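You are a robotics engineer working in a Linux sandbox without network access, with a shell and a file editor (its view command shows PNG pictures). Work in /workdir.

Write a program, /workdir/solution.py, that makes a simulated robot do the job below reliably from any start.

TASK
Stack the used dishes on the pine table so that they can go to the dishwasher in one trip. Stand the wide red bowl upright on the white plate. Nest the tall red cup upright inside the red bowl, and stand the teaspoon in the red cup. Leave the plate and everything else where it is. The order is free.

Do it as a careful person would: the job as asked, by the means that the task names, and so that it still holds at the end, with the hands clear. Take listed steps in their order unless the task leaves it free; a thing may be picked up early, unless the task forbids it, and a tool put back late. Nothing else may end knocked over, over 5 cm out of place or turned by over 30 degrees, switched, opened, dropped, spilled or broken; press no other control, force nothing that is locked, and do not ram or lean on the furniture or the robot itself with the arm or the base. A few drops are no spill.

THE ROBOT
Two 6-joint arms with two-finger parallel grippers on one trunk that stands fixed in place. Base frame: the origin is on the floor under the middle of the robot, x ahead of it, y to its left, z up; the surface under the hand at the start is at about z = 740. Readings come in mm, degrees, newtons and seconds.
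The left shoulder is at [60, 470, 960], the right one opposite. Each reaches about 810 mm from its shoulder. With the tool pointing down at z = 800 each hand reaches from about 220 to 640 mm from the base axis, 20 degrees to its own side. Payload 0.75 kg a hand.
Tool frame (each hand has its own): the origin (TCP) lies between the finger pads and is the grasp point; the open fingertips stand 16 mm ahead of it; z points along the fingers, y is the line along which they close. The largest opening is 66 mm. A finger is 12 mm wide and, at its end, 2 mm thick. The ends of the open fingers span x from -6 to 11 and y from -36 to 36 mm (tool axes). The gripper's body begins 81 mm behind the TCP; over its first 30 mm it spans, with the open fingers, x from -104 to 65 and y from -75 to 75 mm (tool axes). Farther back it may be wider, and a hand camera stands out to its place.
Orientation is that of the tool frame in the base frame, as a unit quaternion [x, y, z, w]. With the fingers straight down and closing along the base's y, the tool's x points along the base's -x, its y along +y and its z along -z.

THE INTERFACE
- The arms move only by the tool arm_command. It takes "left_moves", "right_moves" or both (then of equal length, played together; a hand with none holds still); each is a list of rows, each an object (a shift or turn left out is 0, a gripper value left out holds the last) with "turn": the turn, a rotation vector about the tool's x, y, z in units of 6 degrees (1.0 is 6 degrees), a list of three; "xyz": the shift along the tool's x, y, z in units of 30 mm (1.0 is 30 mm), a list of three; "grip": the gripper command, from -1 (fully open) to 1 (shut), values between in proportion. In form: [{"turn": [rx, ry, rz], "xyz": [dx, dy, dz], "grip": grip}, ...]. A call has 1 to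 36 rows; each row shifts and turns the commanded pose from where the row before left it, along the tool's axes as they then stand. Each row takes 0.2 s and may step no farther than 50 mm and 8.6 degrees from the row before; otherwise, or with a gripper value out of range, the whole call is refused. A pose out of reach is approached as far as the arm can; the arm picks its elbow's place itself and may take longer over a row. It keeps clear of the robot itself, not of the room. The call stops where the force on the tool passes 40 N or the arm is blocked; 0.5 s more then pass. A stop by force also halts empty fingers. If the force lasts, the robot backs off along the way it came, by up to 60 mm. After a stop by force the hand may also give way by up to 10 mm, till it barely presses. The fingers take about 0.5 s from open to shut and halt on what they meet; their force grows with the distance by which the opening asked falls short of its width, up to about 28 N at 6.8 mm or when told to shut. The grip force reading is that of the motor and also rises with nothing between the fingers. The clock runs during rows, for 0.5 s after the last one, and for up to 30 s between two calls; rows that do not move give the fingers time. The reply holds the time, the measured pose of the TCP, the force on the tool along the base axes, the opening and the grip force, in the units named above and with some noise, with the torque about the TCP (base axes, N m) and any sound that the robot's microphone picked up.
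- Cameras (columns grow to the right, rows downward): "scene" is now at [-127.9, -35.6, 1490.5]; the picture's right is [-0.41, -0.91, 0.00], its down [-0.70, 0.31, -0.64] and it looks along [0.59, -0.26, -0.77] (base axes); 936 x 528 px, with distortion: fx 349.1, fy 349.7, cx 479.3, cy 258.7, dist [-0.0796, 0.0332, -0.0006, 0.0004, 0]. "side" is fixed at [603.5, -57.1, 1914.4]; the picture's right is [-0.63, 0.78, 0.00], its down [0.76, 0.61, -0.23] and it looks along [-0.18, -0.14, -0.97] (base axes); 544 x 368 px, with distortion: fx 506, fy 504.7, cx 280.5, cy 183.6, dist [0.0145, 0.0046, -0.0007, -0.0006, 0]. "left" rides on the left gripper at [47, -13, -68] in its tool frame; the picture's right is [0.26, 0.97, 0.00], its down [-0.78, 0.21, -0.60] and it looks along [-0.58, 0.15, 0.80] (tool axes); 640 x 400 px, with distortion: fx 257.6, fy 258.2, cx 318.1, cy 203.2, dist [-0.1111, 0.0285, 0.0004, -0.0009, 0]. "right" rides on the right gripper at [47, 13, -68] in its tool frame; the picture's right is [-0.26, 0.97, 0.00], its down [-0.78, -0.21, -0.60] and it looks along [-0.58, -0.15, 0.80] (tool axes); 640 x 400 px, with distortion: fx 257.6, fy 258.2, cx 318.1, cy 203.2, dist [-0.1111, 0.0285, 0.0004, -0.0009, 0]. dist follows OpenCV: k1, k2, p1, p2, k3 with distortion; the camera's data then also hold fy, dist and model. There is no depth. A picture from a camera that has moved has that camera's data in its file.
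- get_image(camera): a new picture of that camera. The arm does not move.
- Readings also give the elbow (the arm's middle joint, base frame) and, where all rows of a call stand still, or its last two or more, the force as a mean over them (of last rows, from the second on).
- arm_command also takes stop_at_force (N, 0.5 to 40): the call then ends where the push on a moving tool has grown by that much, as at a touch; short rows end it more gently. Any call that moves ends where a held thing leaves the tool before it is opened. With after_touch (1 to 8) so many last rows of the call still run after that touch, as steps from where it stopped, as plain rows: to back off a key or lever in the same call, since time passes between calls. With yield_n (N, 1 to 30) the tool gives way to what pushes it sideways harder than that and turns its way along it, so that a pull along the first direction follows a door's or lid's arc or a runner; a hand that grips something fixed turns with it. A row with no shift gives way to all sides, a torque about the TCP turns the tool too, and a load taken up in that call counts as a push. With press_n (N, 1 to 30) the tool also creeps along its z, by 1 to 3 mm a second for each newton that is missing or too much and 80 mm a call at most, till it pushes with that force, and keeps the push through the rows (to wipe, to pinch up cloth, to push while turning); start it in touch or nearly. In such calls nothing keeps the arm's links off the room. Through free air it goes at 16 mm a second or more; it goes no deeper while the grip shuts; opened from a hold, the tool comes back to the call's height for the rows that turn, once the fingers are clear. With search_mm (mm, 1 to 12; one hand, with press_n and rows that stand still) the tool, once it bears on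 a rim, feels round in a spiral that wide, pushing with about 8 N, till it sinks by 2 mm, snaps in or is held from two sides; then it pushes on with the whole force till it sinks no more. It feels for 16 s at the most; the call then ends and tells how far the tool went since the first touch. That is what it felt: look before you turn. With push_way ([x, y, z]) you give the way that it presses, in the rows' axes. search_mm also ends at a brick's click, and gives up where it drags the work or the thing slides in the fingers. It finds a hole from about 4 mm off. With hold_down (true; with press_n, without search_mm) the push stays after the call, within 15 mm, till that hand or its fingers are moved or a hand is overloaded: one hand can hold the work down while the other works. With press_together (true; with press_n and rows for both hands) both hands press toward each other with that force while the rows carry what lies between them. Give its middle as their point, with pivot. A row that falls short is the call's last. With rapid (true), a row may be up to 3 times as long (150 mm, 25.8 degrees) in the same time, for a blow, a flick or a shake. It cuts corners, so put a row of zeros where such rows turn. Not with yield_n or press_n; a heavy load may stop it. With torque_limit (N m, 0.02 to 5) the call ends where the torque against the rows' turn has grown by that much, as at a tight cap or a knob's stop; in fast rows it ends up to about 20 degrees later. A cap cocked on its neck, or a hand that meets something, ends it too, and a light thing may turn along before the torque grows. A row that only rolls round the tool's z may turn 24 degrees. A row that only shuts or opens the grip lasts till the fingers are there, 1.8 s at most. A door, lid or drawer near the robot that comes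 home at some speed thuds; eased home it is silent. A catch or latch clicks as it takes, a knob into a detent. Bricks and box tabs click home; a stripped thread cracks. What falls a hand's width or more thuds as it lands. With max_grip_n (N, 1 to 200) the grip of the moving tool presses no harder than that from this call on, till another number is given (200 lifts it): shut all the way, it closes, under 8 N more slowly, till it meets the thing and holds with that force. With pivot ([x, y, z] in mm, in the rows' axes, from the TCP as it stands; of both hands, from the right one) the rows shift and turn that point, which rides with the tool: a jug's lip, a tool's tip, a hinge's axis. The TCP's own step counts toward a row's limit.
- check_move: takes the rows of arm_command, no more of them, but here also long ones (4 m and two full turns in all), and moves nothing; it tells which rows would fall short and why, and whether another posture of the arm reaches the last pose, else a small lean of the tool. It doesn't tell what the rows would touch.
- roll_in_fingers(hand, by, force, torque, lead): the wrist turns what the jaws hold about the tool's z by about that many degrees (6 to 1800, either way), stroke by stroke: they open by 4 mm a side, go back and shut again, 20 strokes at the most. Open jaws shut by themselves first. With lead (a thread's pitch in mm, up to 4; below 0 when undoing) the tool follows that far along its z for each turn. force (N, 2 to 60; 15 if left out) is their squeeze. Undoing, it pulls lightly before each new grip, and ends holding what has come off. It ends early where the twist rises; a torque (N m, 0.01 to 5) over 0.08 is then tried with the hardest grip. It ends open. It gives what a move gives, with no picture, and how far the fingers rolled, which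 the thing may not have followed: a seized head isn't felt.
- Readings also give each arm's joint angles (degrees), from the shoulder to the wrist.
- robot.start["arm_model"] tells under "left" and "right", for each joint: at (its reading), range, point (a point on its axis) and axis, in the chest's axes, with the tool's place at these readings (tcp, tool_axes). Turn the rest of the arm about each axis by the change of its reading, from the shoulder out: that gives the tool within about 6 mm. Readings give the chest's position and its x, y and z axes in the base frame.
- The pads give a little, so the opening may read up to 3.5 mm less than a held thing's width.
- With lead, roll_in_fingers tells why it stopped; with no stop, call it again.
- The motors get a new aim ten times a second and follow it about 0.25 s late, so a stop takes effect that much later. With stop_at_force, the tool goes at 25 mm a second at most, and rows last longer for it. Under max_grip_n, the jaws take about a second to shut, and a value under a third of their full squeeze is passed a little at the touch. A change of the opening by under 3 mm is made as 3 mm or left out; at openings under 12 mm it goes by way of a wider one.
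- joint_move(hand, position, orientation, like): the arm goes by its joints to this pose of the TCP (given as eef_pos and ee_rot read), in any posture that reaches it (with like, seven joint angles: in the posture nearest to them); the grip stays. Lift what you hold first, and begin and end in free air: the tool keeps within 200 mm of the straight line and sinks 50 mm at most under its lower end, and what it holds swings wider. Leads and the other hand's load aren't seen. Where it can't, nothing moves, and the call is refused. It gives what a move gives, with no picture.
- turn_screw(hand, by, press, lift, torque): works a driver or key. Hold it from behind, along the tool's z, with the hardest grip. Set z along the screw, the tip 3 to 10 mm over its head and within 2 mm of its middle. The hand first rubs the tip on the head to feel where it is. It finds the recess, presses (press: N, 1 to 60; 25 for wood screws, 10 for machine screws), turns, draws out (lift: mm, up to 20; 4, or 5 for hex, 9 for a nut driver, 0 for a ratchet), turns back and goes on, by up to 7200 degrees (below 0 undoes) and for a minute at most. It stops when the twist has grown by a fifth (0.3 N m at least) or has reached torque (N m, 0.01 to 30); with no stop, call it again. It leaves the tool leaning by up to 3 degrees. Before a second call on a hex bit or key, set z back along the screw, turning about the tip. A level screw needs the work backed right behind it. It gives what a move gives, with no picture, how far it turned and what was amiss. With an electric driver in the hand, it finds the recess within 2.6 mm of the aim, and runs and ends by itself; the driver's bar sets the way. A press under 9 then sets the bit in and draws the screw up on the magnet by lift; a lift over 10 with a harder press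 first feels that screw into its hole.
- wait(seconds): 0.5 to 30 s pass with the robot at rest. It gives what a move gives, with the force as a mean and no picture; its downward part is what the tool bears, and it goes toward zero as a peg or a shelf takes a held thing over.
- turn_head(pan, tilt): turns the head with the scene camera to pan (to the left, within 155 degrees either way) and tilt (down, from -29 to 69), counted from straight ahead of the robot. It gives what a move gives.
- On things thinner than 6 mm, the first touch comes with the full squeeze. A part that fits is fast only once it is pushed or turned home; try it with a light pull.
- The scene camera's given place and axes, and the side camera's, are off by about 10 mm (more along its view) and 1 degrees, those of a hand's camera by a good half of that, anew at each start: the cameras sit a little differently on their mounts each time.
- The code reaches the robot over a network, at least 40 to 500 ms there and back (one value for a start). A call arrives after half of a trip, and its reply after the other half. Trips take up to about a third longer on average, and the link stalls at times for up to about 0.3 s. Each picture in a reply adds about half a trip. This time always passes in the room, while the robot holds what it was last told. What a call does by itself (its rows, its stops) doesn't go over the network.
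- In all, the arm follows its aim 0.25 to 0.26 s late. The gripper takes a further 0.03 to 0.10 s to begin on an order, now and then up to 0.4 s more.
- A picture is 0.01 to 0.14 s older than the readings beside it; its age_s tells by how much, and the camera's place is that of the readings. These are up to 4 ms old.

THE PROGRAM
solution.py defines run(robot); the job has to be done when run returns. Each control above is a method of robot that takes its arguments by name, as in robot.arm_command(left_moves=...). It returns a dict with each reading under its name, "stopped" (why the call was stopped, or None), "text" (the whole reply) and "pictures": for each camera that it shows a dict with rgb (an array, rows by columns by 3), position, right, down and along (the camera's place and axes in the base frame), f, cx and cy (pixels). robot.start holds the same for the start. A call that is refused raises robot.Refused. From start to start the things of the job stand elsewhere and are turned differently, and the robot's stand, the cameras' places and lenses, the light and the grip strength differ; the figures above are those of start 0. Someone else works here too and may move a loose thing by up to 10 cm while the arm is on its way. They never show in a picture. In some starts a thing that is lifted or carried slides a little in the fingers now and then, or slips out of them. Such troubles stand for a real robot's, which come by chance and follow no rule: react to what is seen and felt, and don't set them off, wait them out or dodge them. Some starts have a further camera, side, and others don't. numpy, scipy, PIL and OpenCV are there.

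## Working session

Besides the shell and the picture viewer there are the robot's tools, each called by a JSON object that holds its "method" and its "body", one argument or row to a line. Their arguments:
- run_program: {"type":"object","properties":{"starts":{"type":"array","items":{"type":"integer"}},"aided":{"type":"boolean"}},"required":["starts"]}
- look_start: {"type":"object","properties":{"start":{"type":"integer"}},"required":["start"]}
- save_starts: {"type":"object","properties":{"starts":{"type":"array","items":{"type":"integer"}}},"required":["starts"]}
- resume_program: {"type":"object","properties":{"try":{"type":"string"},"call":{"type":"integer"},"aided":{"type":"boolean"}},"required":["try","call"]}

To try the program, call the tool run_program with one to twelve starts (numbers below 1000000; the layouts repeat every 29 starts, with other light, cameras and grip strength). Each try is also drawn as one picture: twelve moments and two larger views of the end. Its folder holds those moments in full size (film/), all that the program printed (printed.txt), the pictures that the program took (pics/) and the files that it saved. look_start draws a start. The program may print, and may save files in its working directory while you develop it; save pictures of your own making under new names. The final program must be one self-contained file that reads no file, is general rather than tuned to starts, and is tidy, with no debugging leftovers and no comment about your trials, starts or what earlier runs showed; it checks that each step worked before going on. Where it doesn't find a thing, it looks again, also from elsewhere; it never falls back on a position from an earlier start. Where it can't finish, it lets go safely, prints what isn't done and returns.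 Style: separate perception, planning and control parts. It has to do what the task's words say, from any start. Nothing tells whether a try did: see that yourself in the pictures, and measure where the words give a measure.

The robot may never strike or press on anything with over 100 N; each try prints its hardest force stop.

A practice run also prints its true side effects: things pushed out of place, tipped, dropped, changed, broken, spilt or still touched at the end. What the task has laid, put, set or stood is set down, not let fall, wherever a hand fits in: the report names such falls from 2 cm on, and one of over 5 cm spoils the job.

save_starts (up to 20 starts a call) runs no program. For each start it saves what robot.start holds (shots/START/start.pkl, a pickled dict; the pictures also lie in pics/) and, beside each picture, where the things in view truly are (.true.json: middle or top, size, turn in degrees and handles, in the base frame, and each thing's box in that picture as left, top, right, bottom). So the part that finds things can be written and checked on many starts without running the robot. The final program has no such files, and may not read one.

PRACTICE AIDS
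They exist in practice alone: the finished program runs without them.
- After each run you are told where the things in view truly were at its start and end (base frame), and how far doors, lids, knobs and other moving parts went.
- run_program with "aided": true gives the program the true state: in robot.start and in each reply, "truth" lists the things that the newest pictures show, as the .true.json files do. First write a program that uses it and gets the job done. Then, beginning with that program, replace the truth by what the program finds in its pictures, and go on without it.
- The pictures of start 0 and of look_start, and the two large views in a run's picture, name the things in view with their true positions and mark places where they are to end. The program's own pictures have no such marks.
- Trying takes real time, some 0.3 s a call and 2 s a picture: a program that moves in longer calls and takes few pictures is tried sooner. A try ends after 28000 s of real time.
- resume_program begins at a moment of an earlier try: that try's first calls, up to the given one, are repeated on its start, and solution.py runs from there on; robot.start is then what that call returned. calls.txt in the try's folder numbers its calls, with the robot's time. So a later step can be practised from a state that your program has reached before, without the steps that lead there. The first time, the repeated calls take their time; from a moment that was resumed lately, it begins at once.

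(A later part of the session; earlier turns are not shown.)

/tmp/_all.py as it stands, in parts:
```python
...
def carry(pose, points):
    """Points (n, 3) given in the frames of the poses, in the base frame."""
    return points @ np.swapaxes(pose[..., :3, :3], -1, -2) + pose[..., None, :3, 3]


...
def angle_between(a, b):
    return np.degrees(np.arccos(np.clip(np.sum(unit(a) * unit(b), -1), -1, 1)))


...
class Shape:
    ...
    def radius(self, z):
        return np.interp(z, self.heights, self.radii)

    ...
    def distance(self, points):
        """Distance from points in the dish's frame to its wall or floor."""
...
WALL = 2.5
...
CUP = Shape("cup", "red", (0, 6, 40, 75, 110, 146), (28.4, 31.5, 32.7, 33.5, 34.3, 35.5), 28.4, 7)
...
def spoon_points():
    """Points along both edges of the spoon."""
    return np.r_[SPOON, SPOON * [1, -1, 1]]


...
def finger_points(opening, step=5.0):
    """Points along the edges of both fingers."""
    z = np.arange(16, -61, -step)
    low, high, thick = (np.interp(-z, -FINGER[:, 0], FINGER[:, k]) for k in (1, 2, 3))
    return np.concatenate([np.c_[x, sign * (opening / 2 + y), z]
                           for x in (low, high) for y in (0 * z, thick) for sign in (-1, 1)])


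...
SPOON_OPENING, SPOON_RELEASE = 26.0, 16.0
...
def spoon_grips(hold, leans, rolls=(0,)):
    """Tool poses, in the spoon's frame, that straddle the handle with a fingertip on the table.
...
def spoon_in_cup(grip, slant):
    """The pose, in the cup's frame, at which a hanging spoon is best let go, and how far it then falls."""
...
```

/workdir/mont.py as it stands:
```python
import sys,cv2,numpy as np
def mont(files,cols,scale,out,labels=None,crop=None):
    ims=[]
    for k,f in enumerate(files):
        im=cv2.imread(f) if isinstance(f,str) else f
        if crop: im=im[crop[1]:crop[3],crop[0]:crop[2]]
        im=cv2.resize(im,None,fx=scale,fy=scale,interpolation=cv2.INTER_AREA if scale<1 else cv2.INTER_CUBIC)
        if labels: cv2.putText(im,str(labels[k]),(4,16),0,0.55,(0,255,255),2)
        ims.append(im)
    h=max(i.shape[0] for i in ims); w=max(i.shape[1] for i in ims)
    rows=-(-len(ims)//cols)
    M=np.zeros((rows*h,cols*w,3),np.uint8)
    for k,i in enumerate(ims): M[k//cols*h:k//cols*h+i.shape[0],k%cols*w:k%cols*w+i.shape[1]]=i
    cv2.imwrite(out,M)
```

```bash
cd /workdir && cat src/p5_job.py
```

```text
# ======================================================================================
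# The job
# ======================================================================================

ROUNDS = 20  # the most steps that are tried, repeats included
SPOON_SEEN = 0.3  # the least likeness that counts as a sight of the spoon
STEPS = {BOWL: "standing the bowl on the plate", CUP: "nesting the cup upright in the bowl"}
LAST_GAP = 11.0  # at this height over its seat a dish is centred for the last time


class Job:
    def __init__(self, robot):
        self.body = Body(robot)
        self.rig, self.arms = self.body.rig, self.body.arms
        self.planner = Planner(self.rig)
        self.scene = Scene()
        self.load = None
        self.table_votes, self.table = 0, None
        self.refuted = []  # poses at which a close look showed no spoon
        self.head = None  # where the scene camera is, once the cameras are calibrated
        self.spoon_let_go = False

    def work(self):
        """Look, do the next step that is not done, and so on until all are done."""
        setbacks = 0
        for _ in range(ROUNDS):
            self.planner.variety = min(3.0 * max(setbacks - 1, 0), 9)
            try:
                self.withdraw()
                if self.head is None:
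                    self.calibrate()
                views = self.survey()
                if not self.scene.seated(BOWL):
                    self.move_dish(BOWL)
                elif not self.scene.seated(CUP):
                    self.move_dish(CUP)
                elif self.locate_spoon(views):
                    self.move_spoon()
                else:
                    self.withdraw()
                    print("Done: the bowl is on the plate, the cup in the bowl and the spoon in the cup.")
                    return
                setbacks = 0
            except (Trouble, self.body.robot.Refused) as trouble:
                print(f"Trying again: {trouble}")
                setbacks += 1
        self.give_up()

    def give_up(self):
        for attempt in range(4):
            try:
                if attempt and self.load:
                    self.let_go()
                self.withdraw()
                break
            except (Trouble, self.body.robot.Refused) as trouble:
                print(f"Could not withdraw: {trouble}")
        missing = [step for shape, step in STEPS.items() if not self.scene.seated(shape)]
        print("Not done: " + "; ".join(missing + ["standing the spoon in the cup."]))

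    def let_go(self):
        """Lower what is held straight down until it rests on something, and open the hand."""
        arm = self.arms[self.load.side]
        for _ in range(15):
            if arm.touch_down() < 5:
                break
        arm.grip(OPENING[CUP])
        self.load = None

    # ---- Moving about ----------------------------------------------------------------

    def travel(self, side, joints, pace=FAST, load=None):
        arm = self.arms[side]
        start = arm.command - arm.trim
        if not np.allclose(joints, start, atol=1):
            path = self.planner.travel(side, start, joints, self.scene, arm.opening, self.arms[other_side(side)].joints, load)
            arm.trim = SAG
            arm.follow(path, pace)
        if load is None:
            arm.renew_command()

    def withdraw(self):
        """Set down whatever is held and bring both arms home with open hands, the lower one first."""
        if self.load and self.arms[self.load.side].pinches():
            self.put_aside()
        self.load = None
        for side in sorted(SIDES, key=lambda side: self.arms[side].pose[2, 3]):
            self.travel(side, self.planner.home(side))
            if self.arms[side].opening < FULL_OPENING - 3:
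                self.arms[side].grip(FULL_OPENING)

    def watch(self, plan, target, start):
        """Bring the free hand to where it sees the place of the work."""
        side = other_side(plan.side)
        sweep = np.r_[[self.arms[plan.side].joints], plan.sweep[::3], plan.sweep[-1:]]
        self.travel(side, self.planner.lookout(side, self.arms[side].joints, target, sweep, self.scene, self.head, [target, start]))

    # ---- Looking ---------------------------------------------------------------------

    def look(self, cameras=("scene", *SIDES)):
        return [self.body.look(camera) for camera in cameras]

    def see_dishes(self, views, needed=(), insist=True):
        """Bring the dishes in the scene up to date; the needed ones should be in sight."""
        held = None
        if self.load and self.load.shape:
            tool = self.arms[self.load.side].pose
            held = Dish(self.load.shape, tool @ inverse(self.load.grip), (6, 6, 5))
        found = find_dishes(self.rig, views, self.scene.dishes, held, needed)
        self.scene.dishes.update(found)
        if held and held.shape in found:
            self.load.grip = inverse(found[held.shape].pose) @ self.arms[self.load.side].pose
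        for shape in needed:
            if insist and shape not in found:
                raise Trouble(f"the {shape.name} is not in sight")
        return found

    def calibrate(self):
        """Learn where the hands and cameras truly are, from several views of the dishes."""
        for pan in (0, 25, -25):
            self.body.turn_head(pan, HEAD_TILT)
            overview = self.body.look("scene")
            if len(self.see_dishes([overview])) == 3:
                break
        if len(self.scene.dishes) < 2:
            raise Trouble("the dishes are not in sight")
        middle = np.mean([dish.foot for dish in self.scene.dishes.values()], 0) + 40 * Z
        views = [overview]
        for side, arm in self.arms.items():
            used = []
            for _ in range(3):
                if used:
                    self.travel(side, self.planner.new_viewpoint(side, middle, used, self.scene, self.arms[other_side(side)].joints))
                used.append(arm.joints)
                views.append(self.body.look(side))
                displacement, contrast = find_mount(views[-1], arm.kinematics.forward(arm.joints), arm.opening)
                if contrast > 0.35:
                    self.rig.learn_mount(side, displacement)
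                dishes = list(self.scene.dishes.values())
                fitted, _ = self.rig.fit([overview, views[-1]], dishes, True, [np.zeros(3), self.rig.aim(views[-1], dishes)])
                self.scene.dishes = {dish.shape: dish for dish in fitted}
            self.travel(side, self.planner.home(side))
        for view in views:
            self.rig.place(view)
        self.table_votes = witnesses(views[1:], FLOOR_PLAN, self.scene.dishes.values())
        self.head = overview.eye

    def other_views(self):
        """Fresh views from other places, one after the other; both hands stay at home between them."""
        middle = np.array([450, 0, TABLE_Z + 40])
        used = {side: [self.planner.home(side)] for side in SIDES}
        for side, across in zip(SIDES * 3, (150, -150, -50, 50, 300, -300)):
            used[side].append(self.planner.new_viewpoint(side, middle + across * Y, used[side], self.scene,
                                                         self.arms[other_side(side)].joints))
            self.travel(side, used[side][-1])
            view = self.body.look(side)
            self.travel(side, self.planner.home(side))
            yield view

    def survey(self):
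        """Find the dishes, the table and the other things on it. Returns the views."""
        views = self.look()
        elsewhere = self.other_views()
        while len(self.see_dishes(views, (BOWL, CUP), insist=False)) < 3:
            views.append(next(elsewhere, None))
            if views[-1] is None:
                raise Trouble("not all dishes are in sight")
        dishes = self.scene.dishes.values()
        self.table_votes = self.table_votes + witnesses(views, FLOOR_PLAN, dishes)
        self.table = find_table(*self.table_votes)
        self.scene.clutter = find_clutter(views, self.table, dishes)
        self.scene.spots = FLOOR_PLAN[::4, ::4][(self.table[::4, ::4] > 110) & (FLOOR_PLAN[::4, ::4, 0] < 650)]
        return views

    def locate_spoon(self, views):
        """Find the spoon. Returns true if it lies on the table, false if it stands in the cup."""
        if self.spoon_let_go and self.spoon_stands():
            return False
        self.spoon_let_go = False
        elsewhere = self.other_views()
        while views[-1] is not None:
            self.scene.spoon, score = find_spoon(views, self.table, self.refuted)
            if score > 2 * SPOON_SEEN:
                return True
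            if len(views) == 3 and self.spoon_stands():
                return False
            views.append(next(elsewhere, None))
        raise Trouble("the spoon is not in sight")

    def spoon_stands(self):
        """Look into the cup from above."""
        for side, joints in self.planner.views_into(self.scene.dishes[CUP], self.scene):
            self.travel(side, joints)
            views = self.look(("scene", side))
            cup = self.see_dishes(views, [CUP])[CUP]
            self.travel(side, self.planner.home(side))
            cover = floor_cover(views[1], cup)
            if cover is not None and cover > 0.1:
                return True
        return False

    # ---- Dishes ----------------------------------------------------------------------

    def move_dish(self, shape):
        if shape is BOWL and self.scene.rests_in(CUP, BOWL):
            return self.move_aside(CUP)
        dish, seat = self.scene.dishes[shape], self.scene.seat(shape)
        plan = self.planner.dish_transfer(dish, seat, self.scene)
        if plan is None:
            return self.move_aside(shape)
        self.watch(plan, seat + 0.6 * shape.height * Z, dish.foot + 40 * Z)
        self.take_dish(shape, plan)
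        self.seat_dish(shape, plan.goal @ plan.grip)

    def move_aside(self, shape):
        """Stand a dish on the table where either hand can take it."""
        dish = self.scene.dishes[shape]
        spots = self.planner.free_spots(shape, self.scene.without(shape), 40)[::5]
        plan = self.planner.dish_transfer(dish, spots, self.scene)
        if plan is None:
            raise Trouble(f"no hand can take the {shape.name}")
        self.watch(plan, plan.goal[:3, 3] + 0.6 * shape.height * Z, dish.foot + 40 * Z)
        self.take_dish(shape, plan)
        self.stand_dish(plan.goal[:3, 3], plan.goal @ plan.grip)

    def take_dish(self, shape, plan):
        arm, pose = self.arms[plan.side], self.scene.dishes[shape].pose

        def checked(tolerance):
            dish = self.see_dishes(self.look(("scene", plan.side)), [shape])[shape]
            if dish.moved_from(pose) > tolerance:
                raise Trouble(f"the {shape.name} has moved")
            return dish.pose

        self.travel(plan.side, self.rig.joints_for(plan.side, pose @ plan.standoff))
        pose = checked(20)
        arm.grip(OPENING[shape])
        arm.reach(pose @ plan.standoff, tolerance=4)
        arm.reach(pose @ plan.grip)
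        pose = checked(10)
        arm.settle(pose @ plan.grip)
        self.load = Load(plan.side, shape, inverse(pose) @ arm.pose)
        arm.shut()
        self.check_hold()
        arm.reach(shift(20 * Z) @ arm.pose, tolerance=6)

    def check_hold(self):
        if not self.arms[self.load.side].pinches():
            raise Trouble(f"the {self.load.side} hand holds nothing")

    def carry_dish(self, pose):
        arm, other = self.arms[self.load.side], self.arms[other_side(self.load.side)]
        start = arm.pose @ inverse(self.load.grip)
        arm.follow(self.planner.carry_route(self.load, start, pose, self.scene, other.joints), STEADY)

    def seat_dish(self, shape, aim):
        """Carry the held dish over its support, looking again at every stop, and set it down."""
        support, arm = SUPPORT[shape], self.arms[self.load.side]
        over = support.height - SEAT[shape] + 25
        for stop in range(10):
            self.check_hold()
            dish = self.see_dishes(self.look(), [shape, support])[shape]
            if support in SUPPORT and not self.scene.seated(support):
                raise Trouble(f"the {support.name} has left its place")
            seat = self.scene.seat(shape)
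            goal = self.planner.dish_landing(arm.side, shape, self.load.grip, seat, self.scene.without(shape), aim)
            aim = goal @ self.load.grip
            aside, height = np.hypot(*(dish.foot - seat)[:2]), (dish.foot - seat)[2]
            if aside > 18 or dish.tilt > 15:
                self.carry_dish(shift(over * Z) @ goal)
            elif height > LAST_GAP + 6 or max(aside, dish.tilt) > 1.5 + 0.1 * PLAY[shape] + 0.3 * max(stop - 4, 0):
                if height > 3 * LAST_GAP:
                    arm.reach(shift(height * Z) @ aim, tolerance=4)
                arm.reach(shift(max(height / 4, LAST_GAP) * Z) @ aim, tolerance=1.5)
            elif support is PLATE:
                return self.set_dish_down(goal)
            else:  # a press on the bowl's sloping wall would tip it
                arm.reach(shift(min(2 + 2 * aside - height, 0) * Z) @ arm.pose, CREEP, tries=2)
                return self.release_dish()
        raise Trouble(f"the {shape.name} does not come to rest over the {support.name}")

    def set_dish_down(self, goal):
        """Lower the held dish by feel onto something flat."""
        shape, arm = self.load.shape, self.arms[self.load.side]
        for slack in (4, 6, 9):
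            arm.touch_down()
            self.check_hold()
            dish = self.see_dishes(self.look(), [shape])[shape]
            if dish.foot[2] - goal[2, 3] < slack:
                return self.release_dish()
        raise Trouble(f"the {shape.name} does not go down")

    def release_dish(self):
        shape, grip, arm = self.load.shape, self.load.grip, self.arms[self.load.side]
        arm.grip(OPENING[shape])
        self.load = None
        arm.line(arm.pose @ inverse(grip) @ shift(APPROACH * rim_way(shape, grip)) @ grip, SLOW)

    def put_aside(self):
        """Set the held thing down on a free part of the table."""
        side, shape, arm = self.load.side, self.load.shape, self.arms[self.load.side]
        self.travel(other_side(side), self.planner.home(other_side(side)))
        if shape:
            return self.stand_dish(self.planner.free_spots(shape, self.scene.without(shape), 60), arm.pose)
        goal = self.planner.table_landing(self.load, self.scene, arm.pose)
        if goal is None:
            raise Trouble(f"the {side} hand cannot lay the spoon down")
        self.carry_spoon(goal @ shift(SPOON_SWOOP[0]))
        for offset in (SPOON_SWOOP[1], 45 * Z):
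            arm.line(goal @ shift(offset) @ self.load.grip, SLOW)
        self.lay_spoon(goal)

    def stand_dish(self, spots, aim):
        """Stand the held dish on the table, at the spot that keeps the tool nearest to its aim."""
        shape, arm = self.load.shape, self.arms[self.load.side]
        for height in (30, 10):
            self.check_hold()
            self.see_dishes(self.look(), [shape], insist=False)
            goal = self.planner.dish_landing(arm.side, shape, self.load.grip, spots, self.scene.without(shape), aim)
            aim = goal @ self.load.grip
            if height > 10:
                self.carry_dish(shift(height * Z) @ goal)
            arm.reach(shift(height * Z) @ aim, tolerance=3)
        self.set_dish_down(goal)

    # ---- The spoon -------------------------------------------------------------------

    def move_spoon(self):
        plan = self.planner.spoon_transfer(self.scene)
        if plan is not None:
            self.watch(plan, self.scene.dishes[CUP].foot + CUP.height * Z, self.scene.spoon[:3, 3])
            self.take_spoon(plan)
            self.stand_spoon(plan.goal)
            return
        plan = self.planner.spoon_relocation(self.scene)
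        if plan is None:
            self.refuted.append(self.scene.spoon)
            raise Trouble("no hand can take the spoon")
        self.take_spoon(plan)
        self.carry_spoon(shift(45 * Z) @ plan.goal)
        self.lay_spoon(plan.goal)

    def take_spoon(self, plan):
        arm = self.arms[plan.side]

        def checked(reach):
            pose, score = refine_spoon(self.look([plan.side]), self.scene.spoon, reach)
            if score < SPOON_SEEN:
                self.refuted.append(self.scene.spoon)
                raise Trouble("the spoon is not where it was")
            self.scene.spoon = pose
            return pose @ plan.grip

        self.travel(plan.side, self.rig.joints_for(plan.side, self.scene.spoon @ plan.standoff))
        grasp = checked(12)
        arm.grip(40)
        arm.reach(shift(14 * Z) @ grasp, tolerance=3)
        grasp = checked(4)
        arm.grip(SPOON_OPENING)
        arm.reach(shift(8 * Z) @ grasp, tolerance=3)
        arm.touch_down()
        arm.line(shift(6 * Z) @ arm.aim, CREEP)
        self.load = Load(plan.side, None, plan.grip)
        arm.shut()
        self.check_hold()
        arm.line(shift(45 * Z) @ arm.pose, SLOW)
        self.check_hold()

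    def carry_spoon(self, pose):
        side = self.load.side
        self.travel(side, self.rig.joints_for(side, pose @ self.load.grip), STEADY, self.load)
        self.check_hold()

    def lay_spoon(self, goal):
        arm, grip = self.arms[self.load.side], self.load.grip
        arm.reach(shift(12 * Z) @ goal @ grip, tolerance=4)
        arm.touch_down()
        arm.grip(SPOON_OPENING)
        self.load = None
        arm.line(shift(50 * Z) @ arm.pose, SLOW)

    def spoon_landing(self):
        """Look at the cup and at how the spoon hangs. Returns its grip and where to let it go."""
        side, arm = self.load.side, self.arms[self.load.side]
        views = self.look()
        self.see_dishes(views, [CUP])
        if not (self.scene.seated(BOWL) and self.scene.seated(CUP)):
            raise Trouble("the stack has been disturbed")
        seen, score = find_held_spoon([view for view in views if view.camera != side], arm.pose, self.load.grip, arm.opening)
        for grip in (seen if score > SPOON_SEEN else self.load.grip, self.load.grip):
            goal = self.planner.cup_landing(replace(self.load, grip=grip), self.scene, arm.pose)
            if goal is not None:
                return grip, goal
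        raise Trouble(f"the {side} hand cannot bring the spoon into the cup")

    def stand_spoon(self, goal):
        """Carry the held spoon over the cup, centre its tip, and lower it in."""
        arm = self.arms[self.load.side]
        self.carry_spoon(shift(SPOON_HOVER * Z) @ goal)
        for _ in range(5):
            grip, goal = self.spoon_landing()
            hover = shift(SPOON_HOVER * Z) @ goal @ grip
            miss = np.linalg.norm(np.subtract(*carry(np.array([hover, arm.pose]) @ inverse(grip), SPOON_TIP[None])))
            if miss > 40:
                self.carry_spoon(hover @ inverse(self.load.grip))
                continue
            arm.reach(hover, tolerance=3)
            self.check_hold()
            if miss < 14:
                break
        else:
            raise Trouble("the spoon does not come to rest over the cup")
        self.spoon_let_go = True
        arm.reach(shift(20 * Z) @ goal @ grip, tolerance=2.5)
        arm.reach(goal @ grip, CREEP, tries=2)
        self.check_hold()
        arm.grip(SPOON_RELEASE)
        self.load = None
        arm.line(shift(50 * Z) @ arm.pose, SLOW)


def run(robot):
    Job(robot).work()
```

```bash
cd /workdir && cat lib.py | head -90; cat ed.py brief.sh; ls runs | tail -30
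```

```text
import sys,pickle,json,time,glob,os
from mont import mont
_src=''.join(open(f).read() for f in sorted(glob.glob('/workdir/src/p[1-9]_*.py')))
open('/tmp/_all.py','w').write(_src)
exec(compile(_src,'/tmp/_all.py','exec'))
np.set_printoptions(suppress=True,precision=1,linewidth=220)
NM={'side plate':PLATE,'red bowl':BOWL,'red cup':CUP}
def start(n): return pickle.load(open(f'/workdir/shots/{n}/start.pkl','rb'))
def truth(n):
    th={}
    for f in glob.glob(f'/workdir/shots/{n}/pics/*.true.json'):
        for t in json.load(open(f))['things']: th[t['name']]=t
    return th
def readT(r,side):
    T=np.eye(4); T[:3,:3]=Rotation.from_quat(r[side+'_ee_rot']).as_matrix(); T[:3,3]=r[side+'_eef_pos']; return T
def bgr(v): return np.ascontiguousarray(v.image[:,:,::-1].astype(np.uint8))
def dots(im,px,col=(0,255,0),s=1,r=1):
    for p in np.reshape(px,(-1,2)):
        if np.all(np.abs(p)<5000): cv2.circle(im,(int((p[0]+.5)*s*16-8),int((p[1]+.5)*s*16-8)),int(r*16),col,-1,cv2.LINE_AA,4)
SH={s.name:s for s in (PLATE,BOWL,CUP)}
def rundir(n): return sorted(glob.glob(f'/workdir/runs/{int(n):03d}_*'))[0] if str(n).isdigit() else glob.glob(f'/workdir/runs/{n}*')[0]
class Run:
    def __init__(s,n):
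        s.dir=rundir(n); d=pickle.load(open(s.dir+'/log.pkl','rb')); s.log=d['log']; s.kin={k:Kinematics(d['model'][k],np.array(d['chest'])) for k in SIDES}
    def rig(s,i):
        r=Rig(s.kin); r.state=s.log[i]['state'].copy(); r.information=s.log[i]['info'].copy(); return r
    def view(s,i):
        l=s.log[i]; v=View(l['cam'],dict(l['pic'],rgb=cv2.imdecode(l['png'],1)[:,:,::-1]),l['q'].get(l['cam'])); s.body(i).place(v); v.n=i; return v
    def body(s,i):
        import types
        b=Body.__new__(Body); b.rig=s.rig(i); l=s.log[i]
        b.arms={k:types.SimpleNamespace(joints=l['q'][k],opening=l['w'][k],pose=b.rig.hand_pose(k,l['q'][k])) for k in SIDES}; return b
    def groups(s,word='fit'):
        import re
        for line in open(s.dir+'/out.txt'):
            m=re.search(r'   '+word+r" (\[.*?\])",line)
            if m: yield [int(x[1:]) for x in eval(m.group(1))],line
    def truth(s,i): return {t['name'].split()[-1]:t for t in s.log[i]['truth'] or []}
    def draw(s,i,sc=1,over=True):
        l=s.log[i]; v=s.view(i); im=cv2.resize(bgr(v),None,fx=sc,fy=sc,interpolation=cv2.INTER_CUBIC)
        if 'pose' in l and over:
            v.pose=l['pose']
            for n,T in l.get('dishes',[]):
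                d=Dish(SH[n],T); dots(im,v.project(carry(T,outline(d.shape,d.local(v.eye))[0][::2])),(0,255,0) if n!='cup' else (255,255,0),sc,.8)
            if l.get('spoon') is not None: dots(im,v.project(carry(l['spoon'],spoon_points())),(255,0,255),sc,.7)
        return im
    def show(s,idx,cols=3,sc=1,out='/workdir/v/a.png',over=True):
        ims=[]
        for i in idx:
            im=s.draw(i,sc,over)
            if s.log[i]['cam']=='scene': im=im[int(40*sc):int(440*sc),int(150*sc):int(790*sc)]
            ims.append(im)
        mont(ims,cols,1,out,[f"{i} {s.log[i]['cam']} t{s.log[i]['t']:.0f}" for i in idx])
def crop(r,i,point,half,sc,over=True):
    im=r.draw(i,sc,over); v=r.view(i); c=((v.project(np.array(point,float))+.5)*sc).astype(int); h=int(half*sc)
    im=cv2.copyMakeBorder(im,2000,2000,2000,2000,cv2.BORDER_CONSTANT); c=np.clip(c,-1000,3500)+2000
    return im[c[1]-h:c[1]+h,c[0]-h:c[0]+h].copy()
def crops(r,idx,point,half=70,sc=3,cols=3,over=True):
    mont([crop(r,i,point,half,sc,over) for i in idx],cols,1,'/workdir/v/a.png',[f"{i} {r.log[i]['cam']}" for i in idx])
def edit(p,*pairs):
    s=open(p).read()
    for a,b in pairs:
        assert s.count(a)==1,(s.count(a),a)
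        s=s.replace(a,b)
    open(p,'w').write(s)
def between(p,a,b,new):
    s=open(p).read(); i=s.index(a); j=s.index(b,i) if b else len(s)
    open(p,'w').write(s[:i]+new+s[j:])
P1,P2,P3,P4,P5=['/workdir/src/'+n for n in ('p1_geometry.py','p2_perception.py','p3_planning.py','p4_control.py','p5_job.py')]
#!/bin/bash
# ./brief.sh RUN : compact log
for d in runs/$1*; do echo "== $d"; grep -E "TROUBLE|PRINT|grip 0|touch|held|spoon \[|within|move_|real time|Error|put_aside" $d/out.txt | grep -v "PRINT Trying" | cut -c1-${2:-190}; done
014_start8
014_start9
015_start14
015_start15
015_start17
015_start18
015_start19
015_start21
015_start22
015_start24
015_start25
015_start26
015_start27
015_start9
016_start9
017_start9
018_start58
018_start59
018_start60
018_start61
018_start62
018_start63
018_start64
018_start71
018_start74
018_start78
018_start81
018_start86
019_start61
019_start74
```

```bash
cd /workdir && cat > t25.py <<'EOF'
from lib import *
np.set_printoptions(suppress=True, precision=1, linewidth=200)
for hold in (18, 26, 34, 42, 50):
    for lean in (25, 35, 45, 55):
        row = []
        for slant in (-20,-15,-10,-5,0,5,10,15,20):
            gs = spoon_grips(hold, (lean,))
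            r = []
            for g in gs:
                pose, fall = spoon_in_cup(g, slant)
                sp = carry(pose, spoon_points()); wall = (CUP.radius(sp[:,2]) - WALL - np.hypot(sp[:,0], sp[:,1])).min()
                hand = CUP.distance(carry(pose @ g, finger_points(SPOON_RELEASE, 1.5))).min()
                r.append(f'{fall:.0f}({min(wall-2,hand):.0f})')
            row.append('/'.join(r) + f' t{angle_between((pose@g)[:3,2], -Z):.0f}')
        print(hold, lean, ' | '.join(row[2:]))
EOF
python3 t25.py
```

```text
18 25 18(6)/16(4) t58 | 20(5)/20(6) t63 | 22(4)/22(4) t68 | 26(5)/26(5) t73 | 28(4)/30(5) t78 | 32(5)/34(6) t83 | 8(-1)/8(-1) t88
18 35 10(5)/8(4) t48 | 12(5)/12(6) t53 | 16(5)/16(5) t58 | 20(4)/20(4) t63 | 26(6)/26(5) t68 | 30(5)/30(4) t73 | 30(0)/30(0) t78
18 45 8(10)/8(10) t37 | 8(8)/8(9) t42 | 10(5)/10(5) t47 | 16(6)/16(5) t52 | 20(4)/22(5) t57 | 28(6)/28(5) t62 | 30(1)/30(1) t67
18 55 8(12)/8(12) t27 | 8(12)/8(12) t32 | 8(9)/8(9) t37 | 10(5)/10(5) t42 | 16(5)/16(4) t47 | 24(4)/26(5) t52 | 30(1)/30(1) t57
26 25 26(6)/24(4) t58 | 28(5)/28(6) t63 | 30(4)/30(4) t68 | 34(5)/34(5) t73 | 36(4)/38(5) t78 | 40(5)/40(4) t83 | 8(-1)/8(-1) t88
26 35 18(6)/16(4) t48 | 20(5)/18(4) t53 | 24(5)/24(5) t58 | 28(4)/28(4) t63 | 32(4)/34(5) t68 | 38(6)/38(5) t73 | 8(-1)/8(-1) t78
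26 45 10(5)/8(4) t38 | 12(5)/12(6) t43 | 18(5)/18(5) t48 | 24(6)/24(5) t53 | 28(5)/28(4) t58 | 34(5)/36(6) t63 | 8(-1)/8(-1) t68
26 55 8(9)/8(9) t27 | 8(8)/8(8) t32 | 10(4)/10(4) t37 | 18(5)/18(5) t42 | 24(5)/24(4) t47 | 32(5)/32(5) t52 | 36(0)/36(0) t57
34 25 34(5)/32(4) t58 | 36(5)/36(6) t63 | 38(4)/38(4) t68 | 40(3)/40(2) t73 | 8(-1)/8(-1) t78 | 8(-1)/8(-1) t83 | 8(-2)/8(-2) t88
34 35 26(5)/24(4) t48 | 28(5)/28(5) t53 | 32(5)/32(4) t58 | 36(4)/36(4) t63 | 40(4)/40(4) t68 | 8(-1)/8(-1) t73 | 8(-1)/8(-1) t78
34 45 18(5)/16(4) t38 | 20(5)/18(4) t43 | 26(5)/26(5) t48 | 30(4)/32(6) t53 | 36(5)/36(4) t58 | 40(3)/40(3) t63 | 8(-1)/8(-1) t68
34 55 10(5)/8(4) t28 | 12(5)/12(5) t33 | 18(4)/18(4) t38 | 26(6)/26(5) t43 | 32(6)/32(5) t48 | 38(5)/40(6) t53 | 8(-1)/8(-1) t58
42 25 40(4)/40(4) t59 | 8(-1)/40(1) t64 | 8(-1)/8(-1) t69 | 8(-1)/8(-1) t74 | 8(-1)/8(-1) t79 | 8(-1)/8(-1) t84 | 8(-2)/8(-2) t89
42 35 34(5)/34(5) t48 | 36(5)/36(5) t53 | 40(4)/40(4) t58 | 8(-1)/8(-1) t63 | 8(-1)/8(-1) t68 | 8(-1)/8(-1) t73 | 8(-1)/8(-1) t78
42 45 26(5)/24(4) t38 | 28(5)/28(5) t43 | 34(5)/34(5) t48 | 38(4)/40(6) t53 | 40(1)/40(1) t58 | 8(-1)/8(-1) t63 | 8(-1)/8(-1) t68
42 55 18(5)/18(5) t28 | 20(5)/18(4) t33 | 28(6)/28(5) t38 | 32(4)/34(5) t43 | 38(4)/40(6) t48 | 10(-1)/8(-1) t53 | 8(-1)/8(-1) t58
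50 25 8(-1)/8(-1) t59 | 10(-1)/8(-1) t64 | 8(-1)/8(-1) t69 | 8(-1)/8(-1) t74 | 8(-1)/8(-1) t79 | 8(-1)/8(-1) t84 | 8(-3)/8(-3) t89
50 35 40(3)/40(4) t48 | 8(-1)/40(1) t53 | 8(-1)/8(-1) t58 | 8(-1)/8(-1) t63 | 8(-1)/8(-1) t68 | 8(-1)/8(-1) t73 | 8(-2)/8(-2) t78
50 45 34(5)/34(5) t38 | 36(5)/36(5) t43 | 40(3)/40(3) t48 | 8(-1)/8(-1) t53 | 8(-1)/8(-1) t58 | 8(-1)/8(-1) t63 | 8(-1)/8(-1) t68
50 55 26(4)/24(4) t28 | 28(5)/28(5) t33 | 36(5)/36(5) t38 | 40(4)/40(4) t43 | 10(-1)/8(-1) t48 | 8(-1)/8(-1) t53 | 8(-1)/8(-1) t58
```

```bash
cd /workdir && sed -i 's/for slant in (-20,-15,-10,-5,0,5,10,15,20)/for slant in (-24,-21,-18,-15,-12)/; s/row\[2:\]/row/; s/for lean in (25, 35, 45, 55)/for lean in (25, 30, 35, 40, 45, 50)/; s/(18, 26, 34, 42, 50)/(26, 32, 38, 44)/' t25.py && python3 t25.py; ./brief.sh 019 170 | grep -v "spoon \[" | head -70
```

```text
26 25 8(-10)/8(-10) t44 | 8(-4)/8(-4) t47 | 22(3)/22(3) t50 | 24(5)/24(5) t53 | 24(4)/24(5) t56
26 30 8(-11)/8(-11) t39 | 8(-4)/8(-4) t42 | 18(3)/18(3) t45 | 20(5)/20(5) t48 | 20(4)/20(5) t51
26 35 8(-11)/8(-11) t34 | 8(-4)/8(-4) t37 | 14(3)/14(3) t40 | 16(5)/16(5) t43 | 16(4)/16(5) t46
26 40 8(-11)/8(-11) t29 | 8(-4)/8(-4) t32 | 10(2)/8(2) t35 | 12(5)/12(5) t38 | 12(4)/12(5) t41
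26 45 8(-12)/8(-12) t24 | 8(-5)/8(-5) t27 | 8(2)/8(2) t30 | 8(5)/8(5) t33 | 8(4)/8(4) t36
26 50 8(-12)/8(-12) t18 | 8(-5)/8(-5) t21 | 8(2)/8(2) t24 | 8(7)/8(7) t27 | 8(7)/8(7) t30
32 25 8(-10)/8(-10) t44 | 8(-3)/8(-3) t47 | 30(4)/28(4) t50 | 30(5)/30(5) t53 | 30(4)/30(5) t56
32 30 8(-10)/8(-10) t39 | 8(-4)/8(-4) t42 | 24(3)/24(3) t45 | 26(5)/26(5) t48 | 26(4)/26(5) t51
32 35 8(-11)/8(-11) t34 | 8(-4)/8(-4) t37 | 20(3)/20(3) t40 | 22(5)/22(5) t43 | 22(4)/22(5) t46
32 40 8(-11)/8(-11) t29 | 8(-4)/8(-4) t32 | 16(3)/16(3) t35 | 18(4)/18(5) t38 | 18(4)/18(5) t41
32 45 8(-11)/8(-11) t24 | 8(-4)/8(-4) t27 | 12(2)/10(2) t30 | 14(4)/14(5) t33 | 14(4)/14(5) t36
32 50 8(-11)/8(-11) t19 | 8(-5)/8(-5) t22 | 8(2)/8(2) t25 | 10(5)/10(5) t28 | 10(4)/10(4) t31
38 25 8(-10)/8(-10) t44 | 8(-3)/8(-3) t47 | 36(4)/36(4) t50 | 36(5)/36(5) t53 | 36(4)/36(5) t56
38 30 8(-10)/8(-10) t39 | 8(-3)/8(-3) t42 | 32(4)/30(4) t45 | 32(5)/32(5) t48 | 32(4)/32(4) t51
38 35 8(-10)/8(-10) t34 | 8(-3)/8(-3) t37 | 28(3)/26(3) t40 | 28(4)/28(5) t43 | 28(4)/28(4) t46
38 40 8(-11)/8(-11) t29 | 8(-4)/8(-4) t32 | 22(3)/22(3) t35 | 24(4)/24(4) t38 | 24(4)/24(4) t41
38 45 8(-11)/8(-11) t24 | 8(-4)/8(-4) t27 | 18(3)/18(3) t30 | 20(4)/20(4) t33 | 22(5)/20(4) t36
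38 50 8(-11)/8(-11) t19 | 8(-4)/8(-4) t22 | 14(3)/14(3) t25 | 16(4)/16(4) t28 | 16(4)/16(5) t31
44 25 8(-9)/8(-9) t45 | 8(-2)/8(-2) t48 | 40(3)/40(4) t51 | 40(3)/40(3) t54 | 40(2)/40(3) t57
44 30 8(-10)/8(-10) t39 | 8(-3)/8(-3) t42 | 38(4)/38(4) t45 | 38(5)/38(5) t48 | 38(4)/38(4) t51
44 35 8(-10)/8(-10) t34 | 8(-3)/8(-3) t37 | 34(4)/34(4) t40 | 34(4)/34(5) t43 | 34(4)/34(4) t46
44 40 8(-10)/8(-10) t29 | 8(-3)/8(-3) t32 | 30(4)/30(4) t35 | 30(4)/30(5) t38 | 32(5)/30(4) t41
44 45 8(-10)/8(-10) t24 | 8(-4)/8(-4) t27 | 26(3)/24(3) t30 | 26(4)/26(4) t33 | 28(5)/26(4) t36
44 50 8(-11)/8(-11) t19 | 8(-4)/8(-4) t22 | 20(3)/20(3) t25 | 22(4)/22(4) t28 | 24(5)/22(4) t31
== runs/019_start61
[  38.4] TROUBLE the spoon is not where it was
[  57.4]    touch [264.7 153.5 758.3] [-7.3, 10.5, 11.6] tips 742.3
[  59.5]    left grip 0 -> 4.8 33.2 [264.3 153.6 758.4] F [-1.1, 0.2, 1.6]
[  62.0] TROUBLE the left arm stopped: stopped in row 5 (left hand): the held thing left the tool; the commanded pose is now the measured one
[  62.0] RESULT the left arm stopped: stopped in row 5 (left hand): the held thing left the tool; the commanded pose is now the measured one
[  80.8]    touch [253.2 167.5 757.8] [-6.6, 9.3, 11.2] tips 742.1
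[  83.0]    left grip 0 -> 4.8 33.4 [253.5 167.1 758.2] F [2.2, -3.2, 0.8]
[  92.7]    touch [437.2 215.2 757.5] [-2.2, 1.2, 10.2] tips 741.8
[ 114.7]    touch [375.4 216.3 760.1] [-8.9, 8.6, 12.3] tips 741.7
[ 116.9]    left grip 0 -> 7.4 32.5 [375.5 216.4 760.7] F [3.4, -4.0, -0.3]
[ 119.3] TROUBLE the left arm stopped: stopped in row 5 (left hand): the held thing left the tool; the commanded pose is now the measured one
[ 119.3] RESULT the left arm stopped: stopped in row 5 (left hand): the held thing left the tool; the commanded pose is now the measured one
[ 139.8]    touch [369.1 232.6 760.3] [-3.3, 1.9, 6.5] tips 742.0
[ 143.2]    touch [369.4 231.7 760.5] [-4.1, 2.0, 7.1] tips 742.2
[ 144.2]    left grip 0 -> 8.0 32.9 [369.3 232.2 759.8] F [-3.4, 1.3, 6.1]
[ 146.4] TROUBLE the left arm has no free way
[ 157.0] TROUBLE the spoon is not where it was
[ 162.7] TROUBLE the spoon is not where it was
[ 168.4] TROUBLE the spoon is not where it was
[ 174.2] TROUBLE the spoon is not where it was
[ 180.0] TROUBLE the spoon is not where it was
[ 185.7] TROUBLE the spoon is not where it was
[ 191.4] TROUBLE the spoon is not where it was
[ 197.1] TROUBLE the spoon is not where it was
[ 202.8] TROUBLE the spoon is not where it was
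[ 208.5] TROUBLE the spoon is not where it was
[ 214.3] TROUBLE the spoon is not where it was
[ 220.0] TROUBLE the spoon is not where it was
[ 225.8] TROUBLE the spoon is not where it was
[ 231.5] TROUBLE the spoon is not where it was
[ 237.2] TROUBLE the spoon is not where it was
[ 242.9] TROUBLE the spoon is not where it was
[ 248.8] TROUBLE the spoon is not where it was
[ 248.8] real time 391 pictures 63
== runs/019_start74
[  51.7]    touch [422.6 263.4 756.8] [-2.3, 1.5, 14.2] tips 740.7
[  54.1]    left grip 0 -> 5.0 32.4 [422.8 263.9 756.7] F [1.9, -0.3, 2.6]
[  79.3]    touch [427.  213.9 757.2] [-1.0, 0.8, 10.0] tips 741.2
[ 102.6]    touch [373.4 215.5 759.4] [-8.1, 8.9, 11.0] tips 741.1
[ 105.0]    left grip 0 -> 8.2 32.9 [372.6 215.2 758.9] F [1.7, -2.7, 0.1]
[ 107.3] TROUBLE the left arm has no free way
[ 121.8] TROUBLE the spoon is not where it was
[ 134.8] TROUBLE the spoon is not where it was
[ 147.7] TROUBLE the spoon is not where it was
[ 160.7] TROUBLE the spoon is not where it was
[ 173.8] TROUBLE the spoon is not where it was
[ 186.8] TROUBLE the spoon is not where it was
[ 199.7] TROUBLE the spoon is not where it was
[ 212.7] TROUBLE the spoon is not where it was
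[ 225.7] TROUBLE the spoon is not where it was
[ 238.8] TROUBLE the spoon is not where it was
[ 251.7] TROUBLE the spoon is not where it was
[ 264.7] TROUBLE the spoon is not where it was
[ 277.6] TROUBLE the spoon is not where it was
[ 290.9] TROUBLE the spoon is not where it was
[ 304.0] TROUBLE the spoon is not where it was
[ 317.0] TROUBLE the spoon is not where it was
[ 330.0] TROUBLE the spoon is not where it was
[ 343.2] TROUBLE the spoon is not where it was
[ 356.2] TROUBLE the spoon is not where it was
[ 369.1] TROUBLE the spoon is not where it was
[ 369.1] real time 529 pictures 59
```

```bash
cd /workdir && cat t24.py; for s in 58 59 60 61 62 63 64 71 74 78 81 86; do echo == $s; python3 t24.py 018_start$s 2>&1 | cut -c1-200 | head -14; done
```

```text
# in-hand drift of dishes over the looks of a carry
from lib import *
for d in sorted(glob.glob('runs/'+sys.argv[1]+'*')):
    n=d.split('/')[1]; r=Run(n); out={}
    for i,l in enumerate(r.log):
        if l['cam']!='scene' or 'guess' not in l: continue
        for (name,G,doubt),(nm,T) in zip(l['guess'],l['dishes']):
            if tuple(doubt)==(6,6,5):
                side=[s for s in SIDES if l['w'][s]<12]
                if not side: continue
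                tool=r.rig(min(i+3,len(r.log)-1)).hand_pose(side[0],l['q'][side[0]])
                g=inverse(T)@tool; p=g[:3,3]
                out.setdefault(name,[]).append(f"{SH[name].height-p[2]:.1f}/{angle_between(g[:3,2],-Z):.0f}")
    print(n,' | '.join(k+' '+' '.join(v) for k,v in out.items()))
== 58
018_start58 bowl 10.9/26 11.2/25 10.7/25 10.9/25 | cup 13.9/2 14.0/2 13.9/2 14.9/2
== 59
018_start59 bowl 9.3/26 10.2/26 9.3/26 9.2/25 | cup 6.9/29 8.4/29 9.8/29 8.9/29 8.4/15 8.4/15
== 60
018_start60 bowl 12.1/25 10.2/25 9.7/25 9.6/25 | cup 12.5/2 11.5/2 10.8/2 11.7/2
== 61
018_start61 bowl 10.2/25 10.1/26 11.1/26 11.0/25 | cup 10.0/2 10.4/6 9.1/6 9.1/6
== 62
018_start62 bowl 12.1/25 10.8/25 10.5/25 10.8/25 | cup 13.2/21 13.1/21 12.7/21 13.4/20
== 63
018_start63 bowl 9.6/25 7.8/25 7.5/26 6.9/25 | cup 13.1/1 13.2/2 12.5/1 12.6/1
== 64
018_start64 bowl 11.4/26 13.0/26 13.4/25 12.6/26 12.1/26 8.4/26 10.0/26 7.4/26 7.6/26 11.2/26 11.8/26 10.7/26 11.8/26 11.5/26 10.8/26 10.2/25 11.4/26 11.0/26 10.5/26 | cup 13.2/2 12.5/2 12.2/2 12.2/2
== 71
018_start71 bowl 10.9/26 10.2/25 10.4/26 10.0/25 | cup 12.5/28 -8.7/22 -8.5/23 -9.4/22 -8.7/22 -8.3/22 -8.1/22
== 74
018_start74 bowl 10.7/25 8.6/25 8.9/25 8.6/25 | cup 10.2/29 9.9/27 10.0/27 8.9/27
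== 78
018_start78 bowl 10.8/26 10.4/26 10.0/25 9.6/26 10.4/26 | cup 17.2/24 17.0/23 17.7/23 17.9/23 16.2/23 17.2/23 14.3/14 13.3/14 13.1/14 13.6/14
== 81
018_start81 bowl 13.5/27 14.5/26 12.8/26 12.3/25 | cup 11.6/1 11.0/0 11.0/1 10.6/1
== 86
018_start86 bowl 10.5/25 10.4/26 10.4/26 10.4/25 | cup 8.6/28 8.8/28 8.5/28 9.2/27
```

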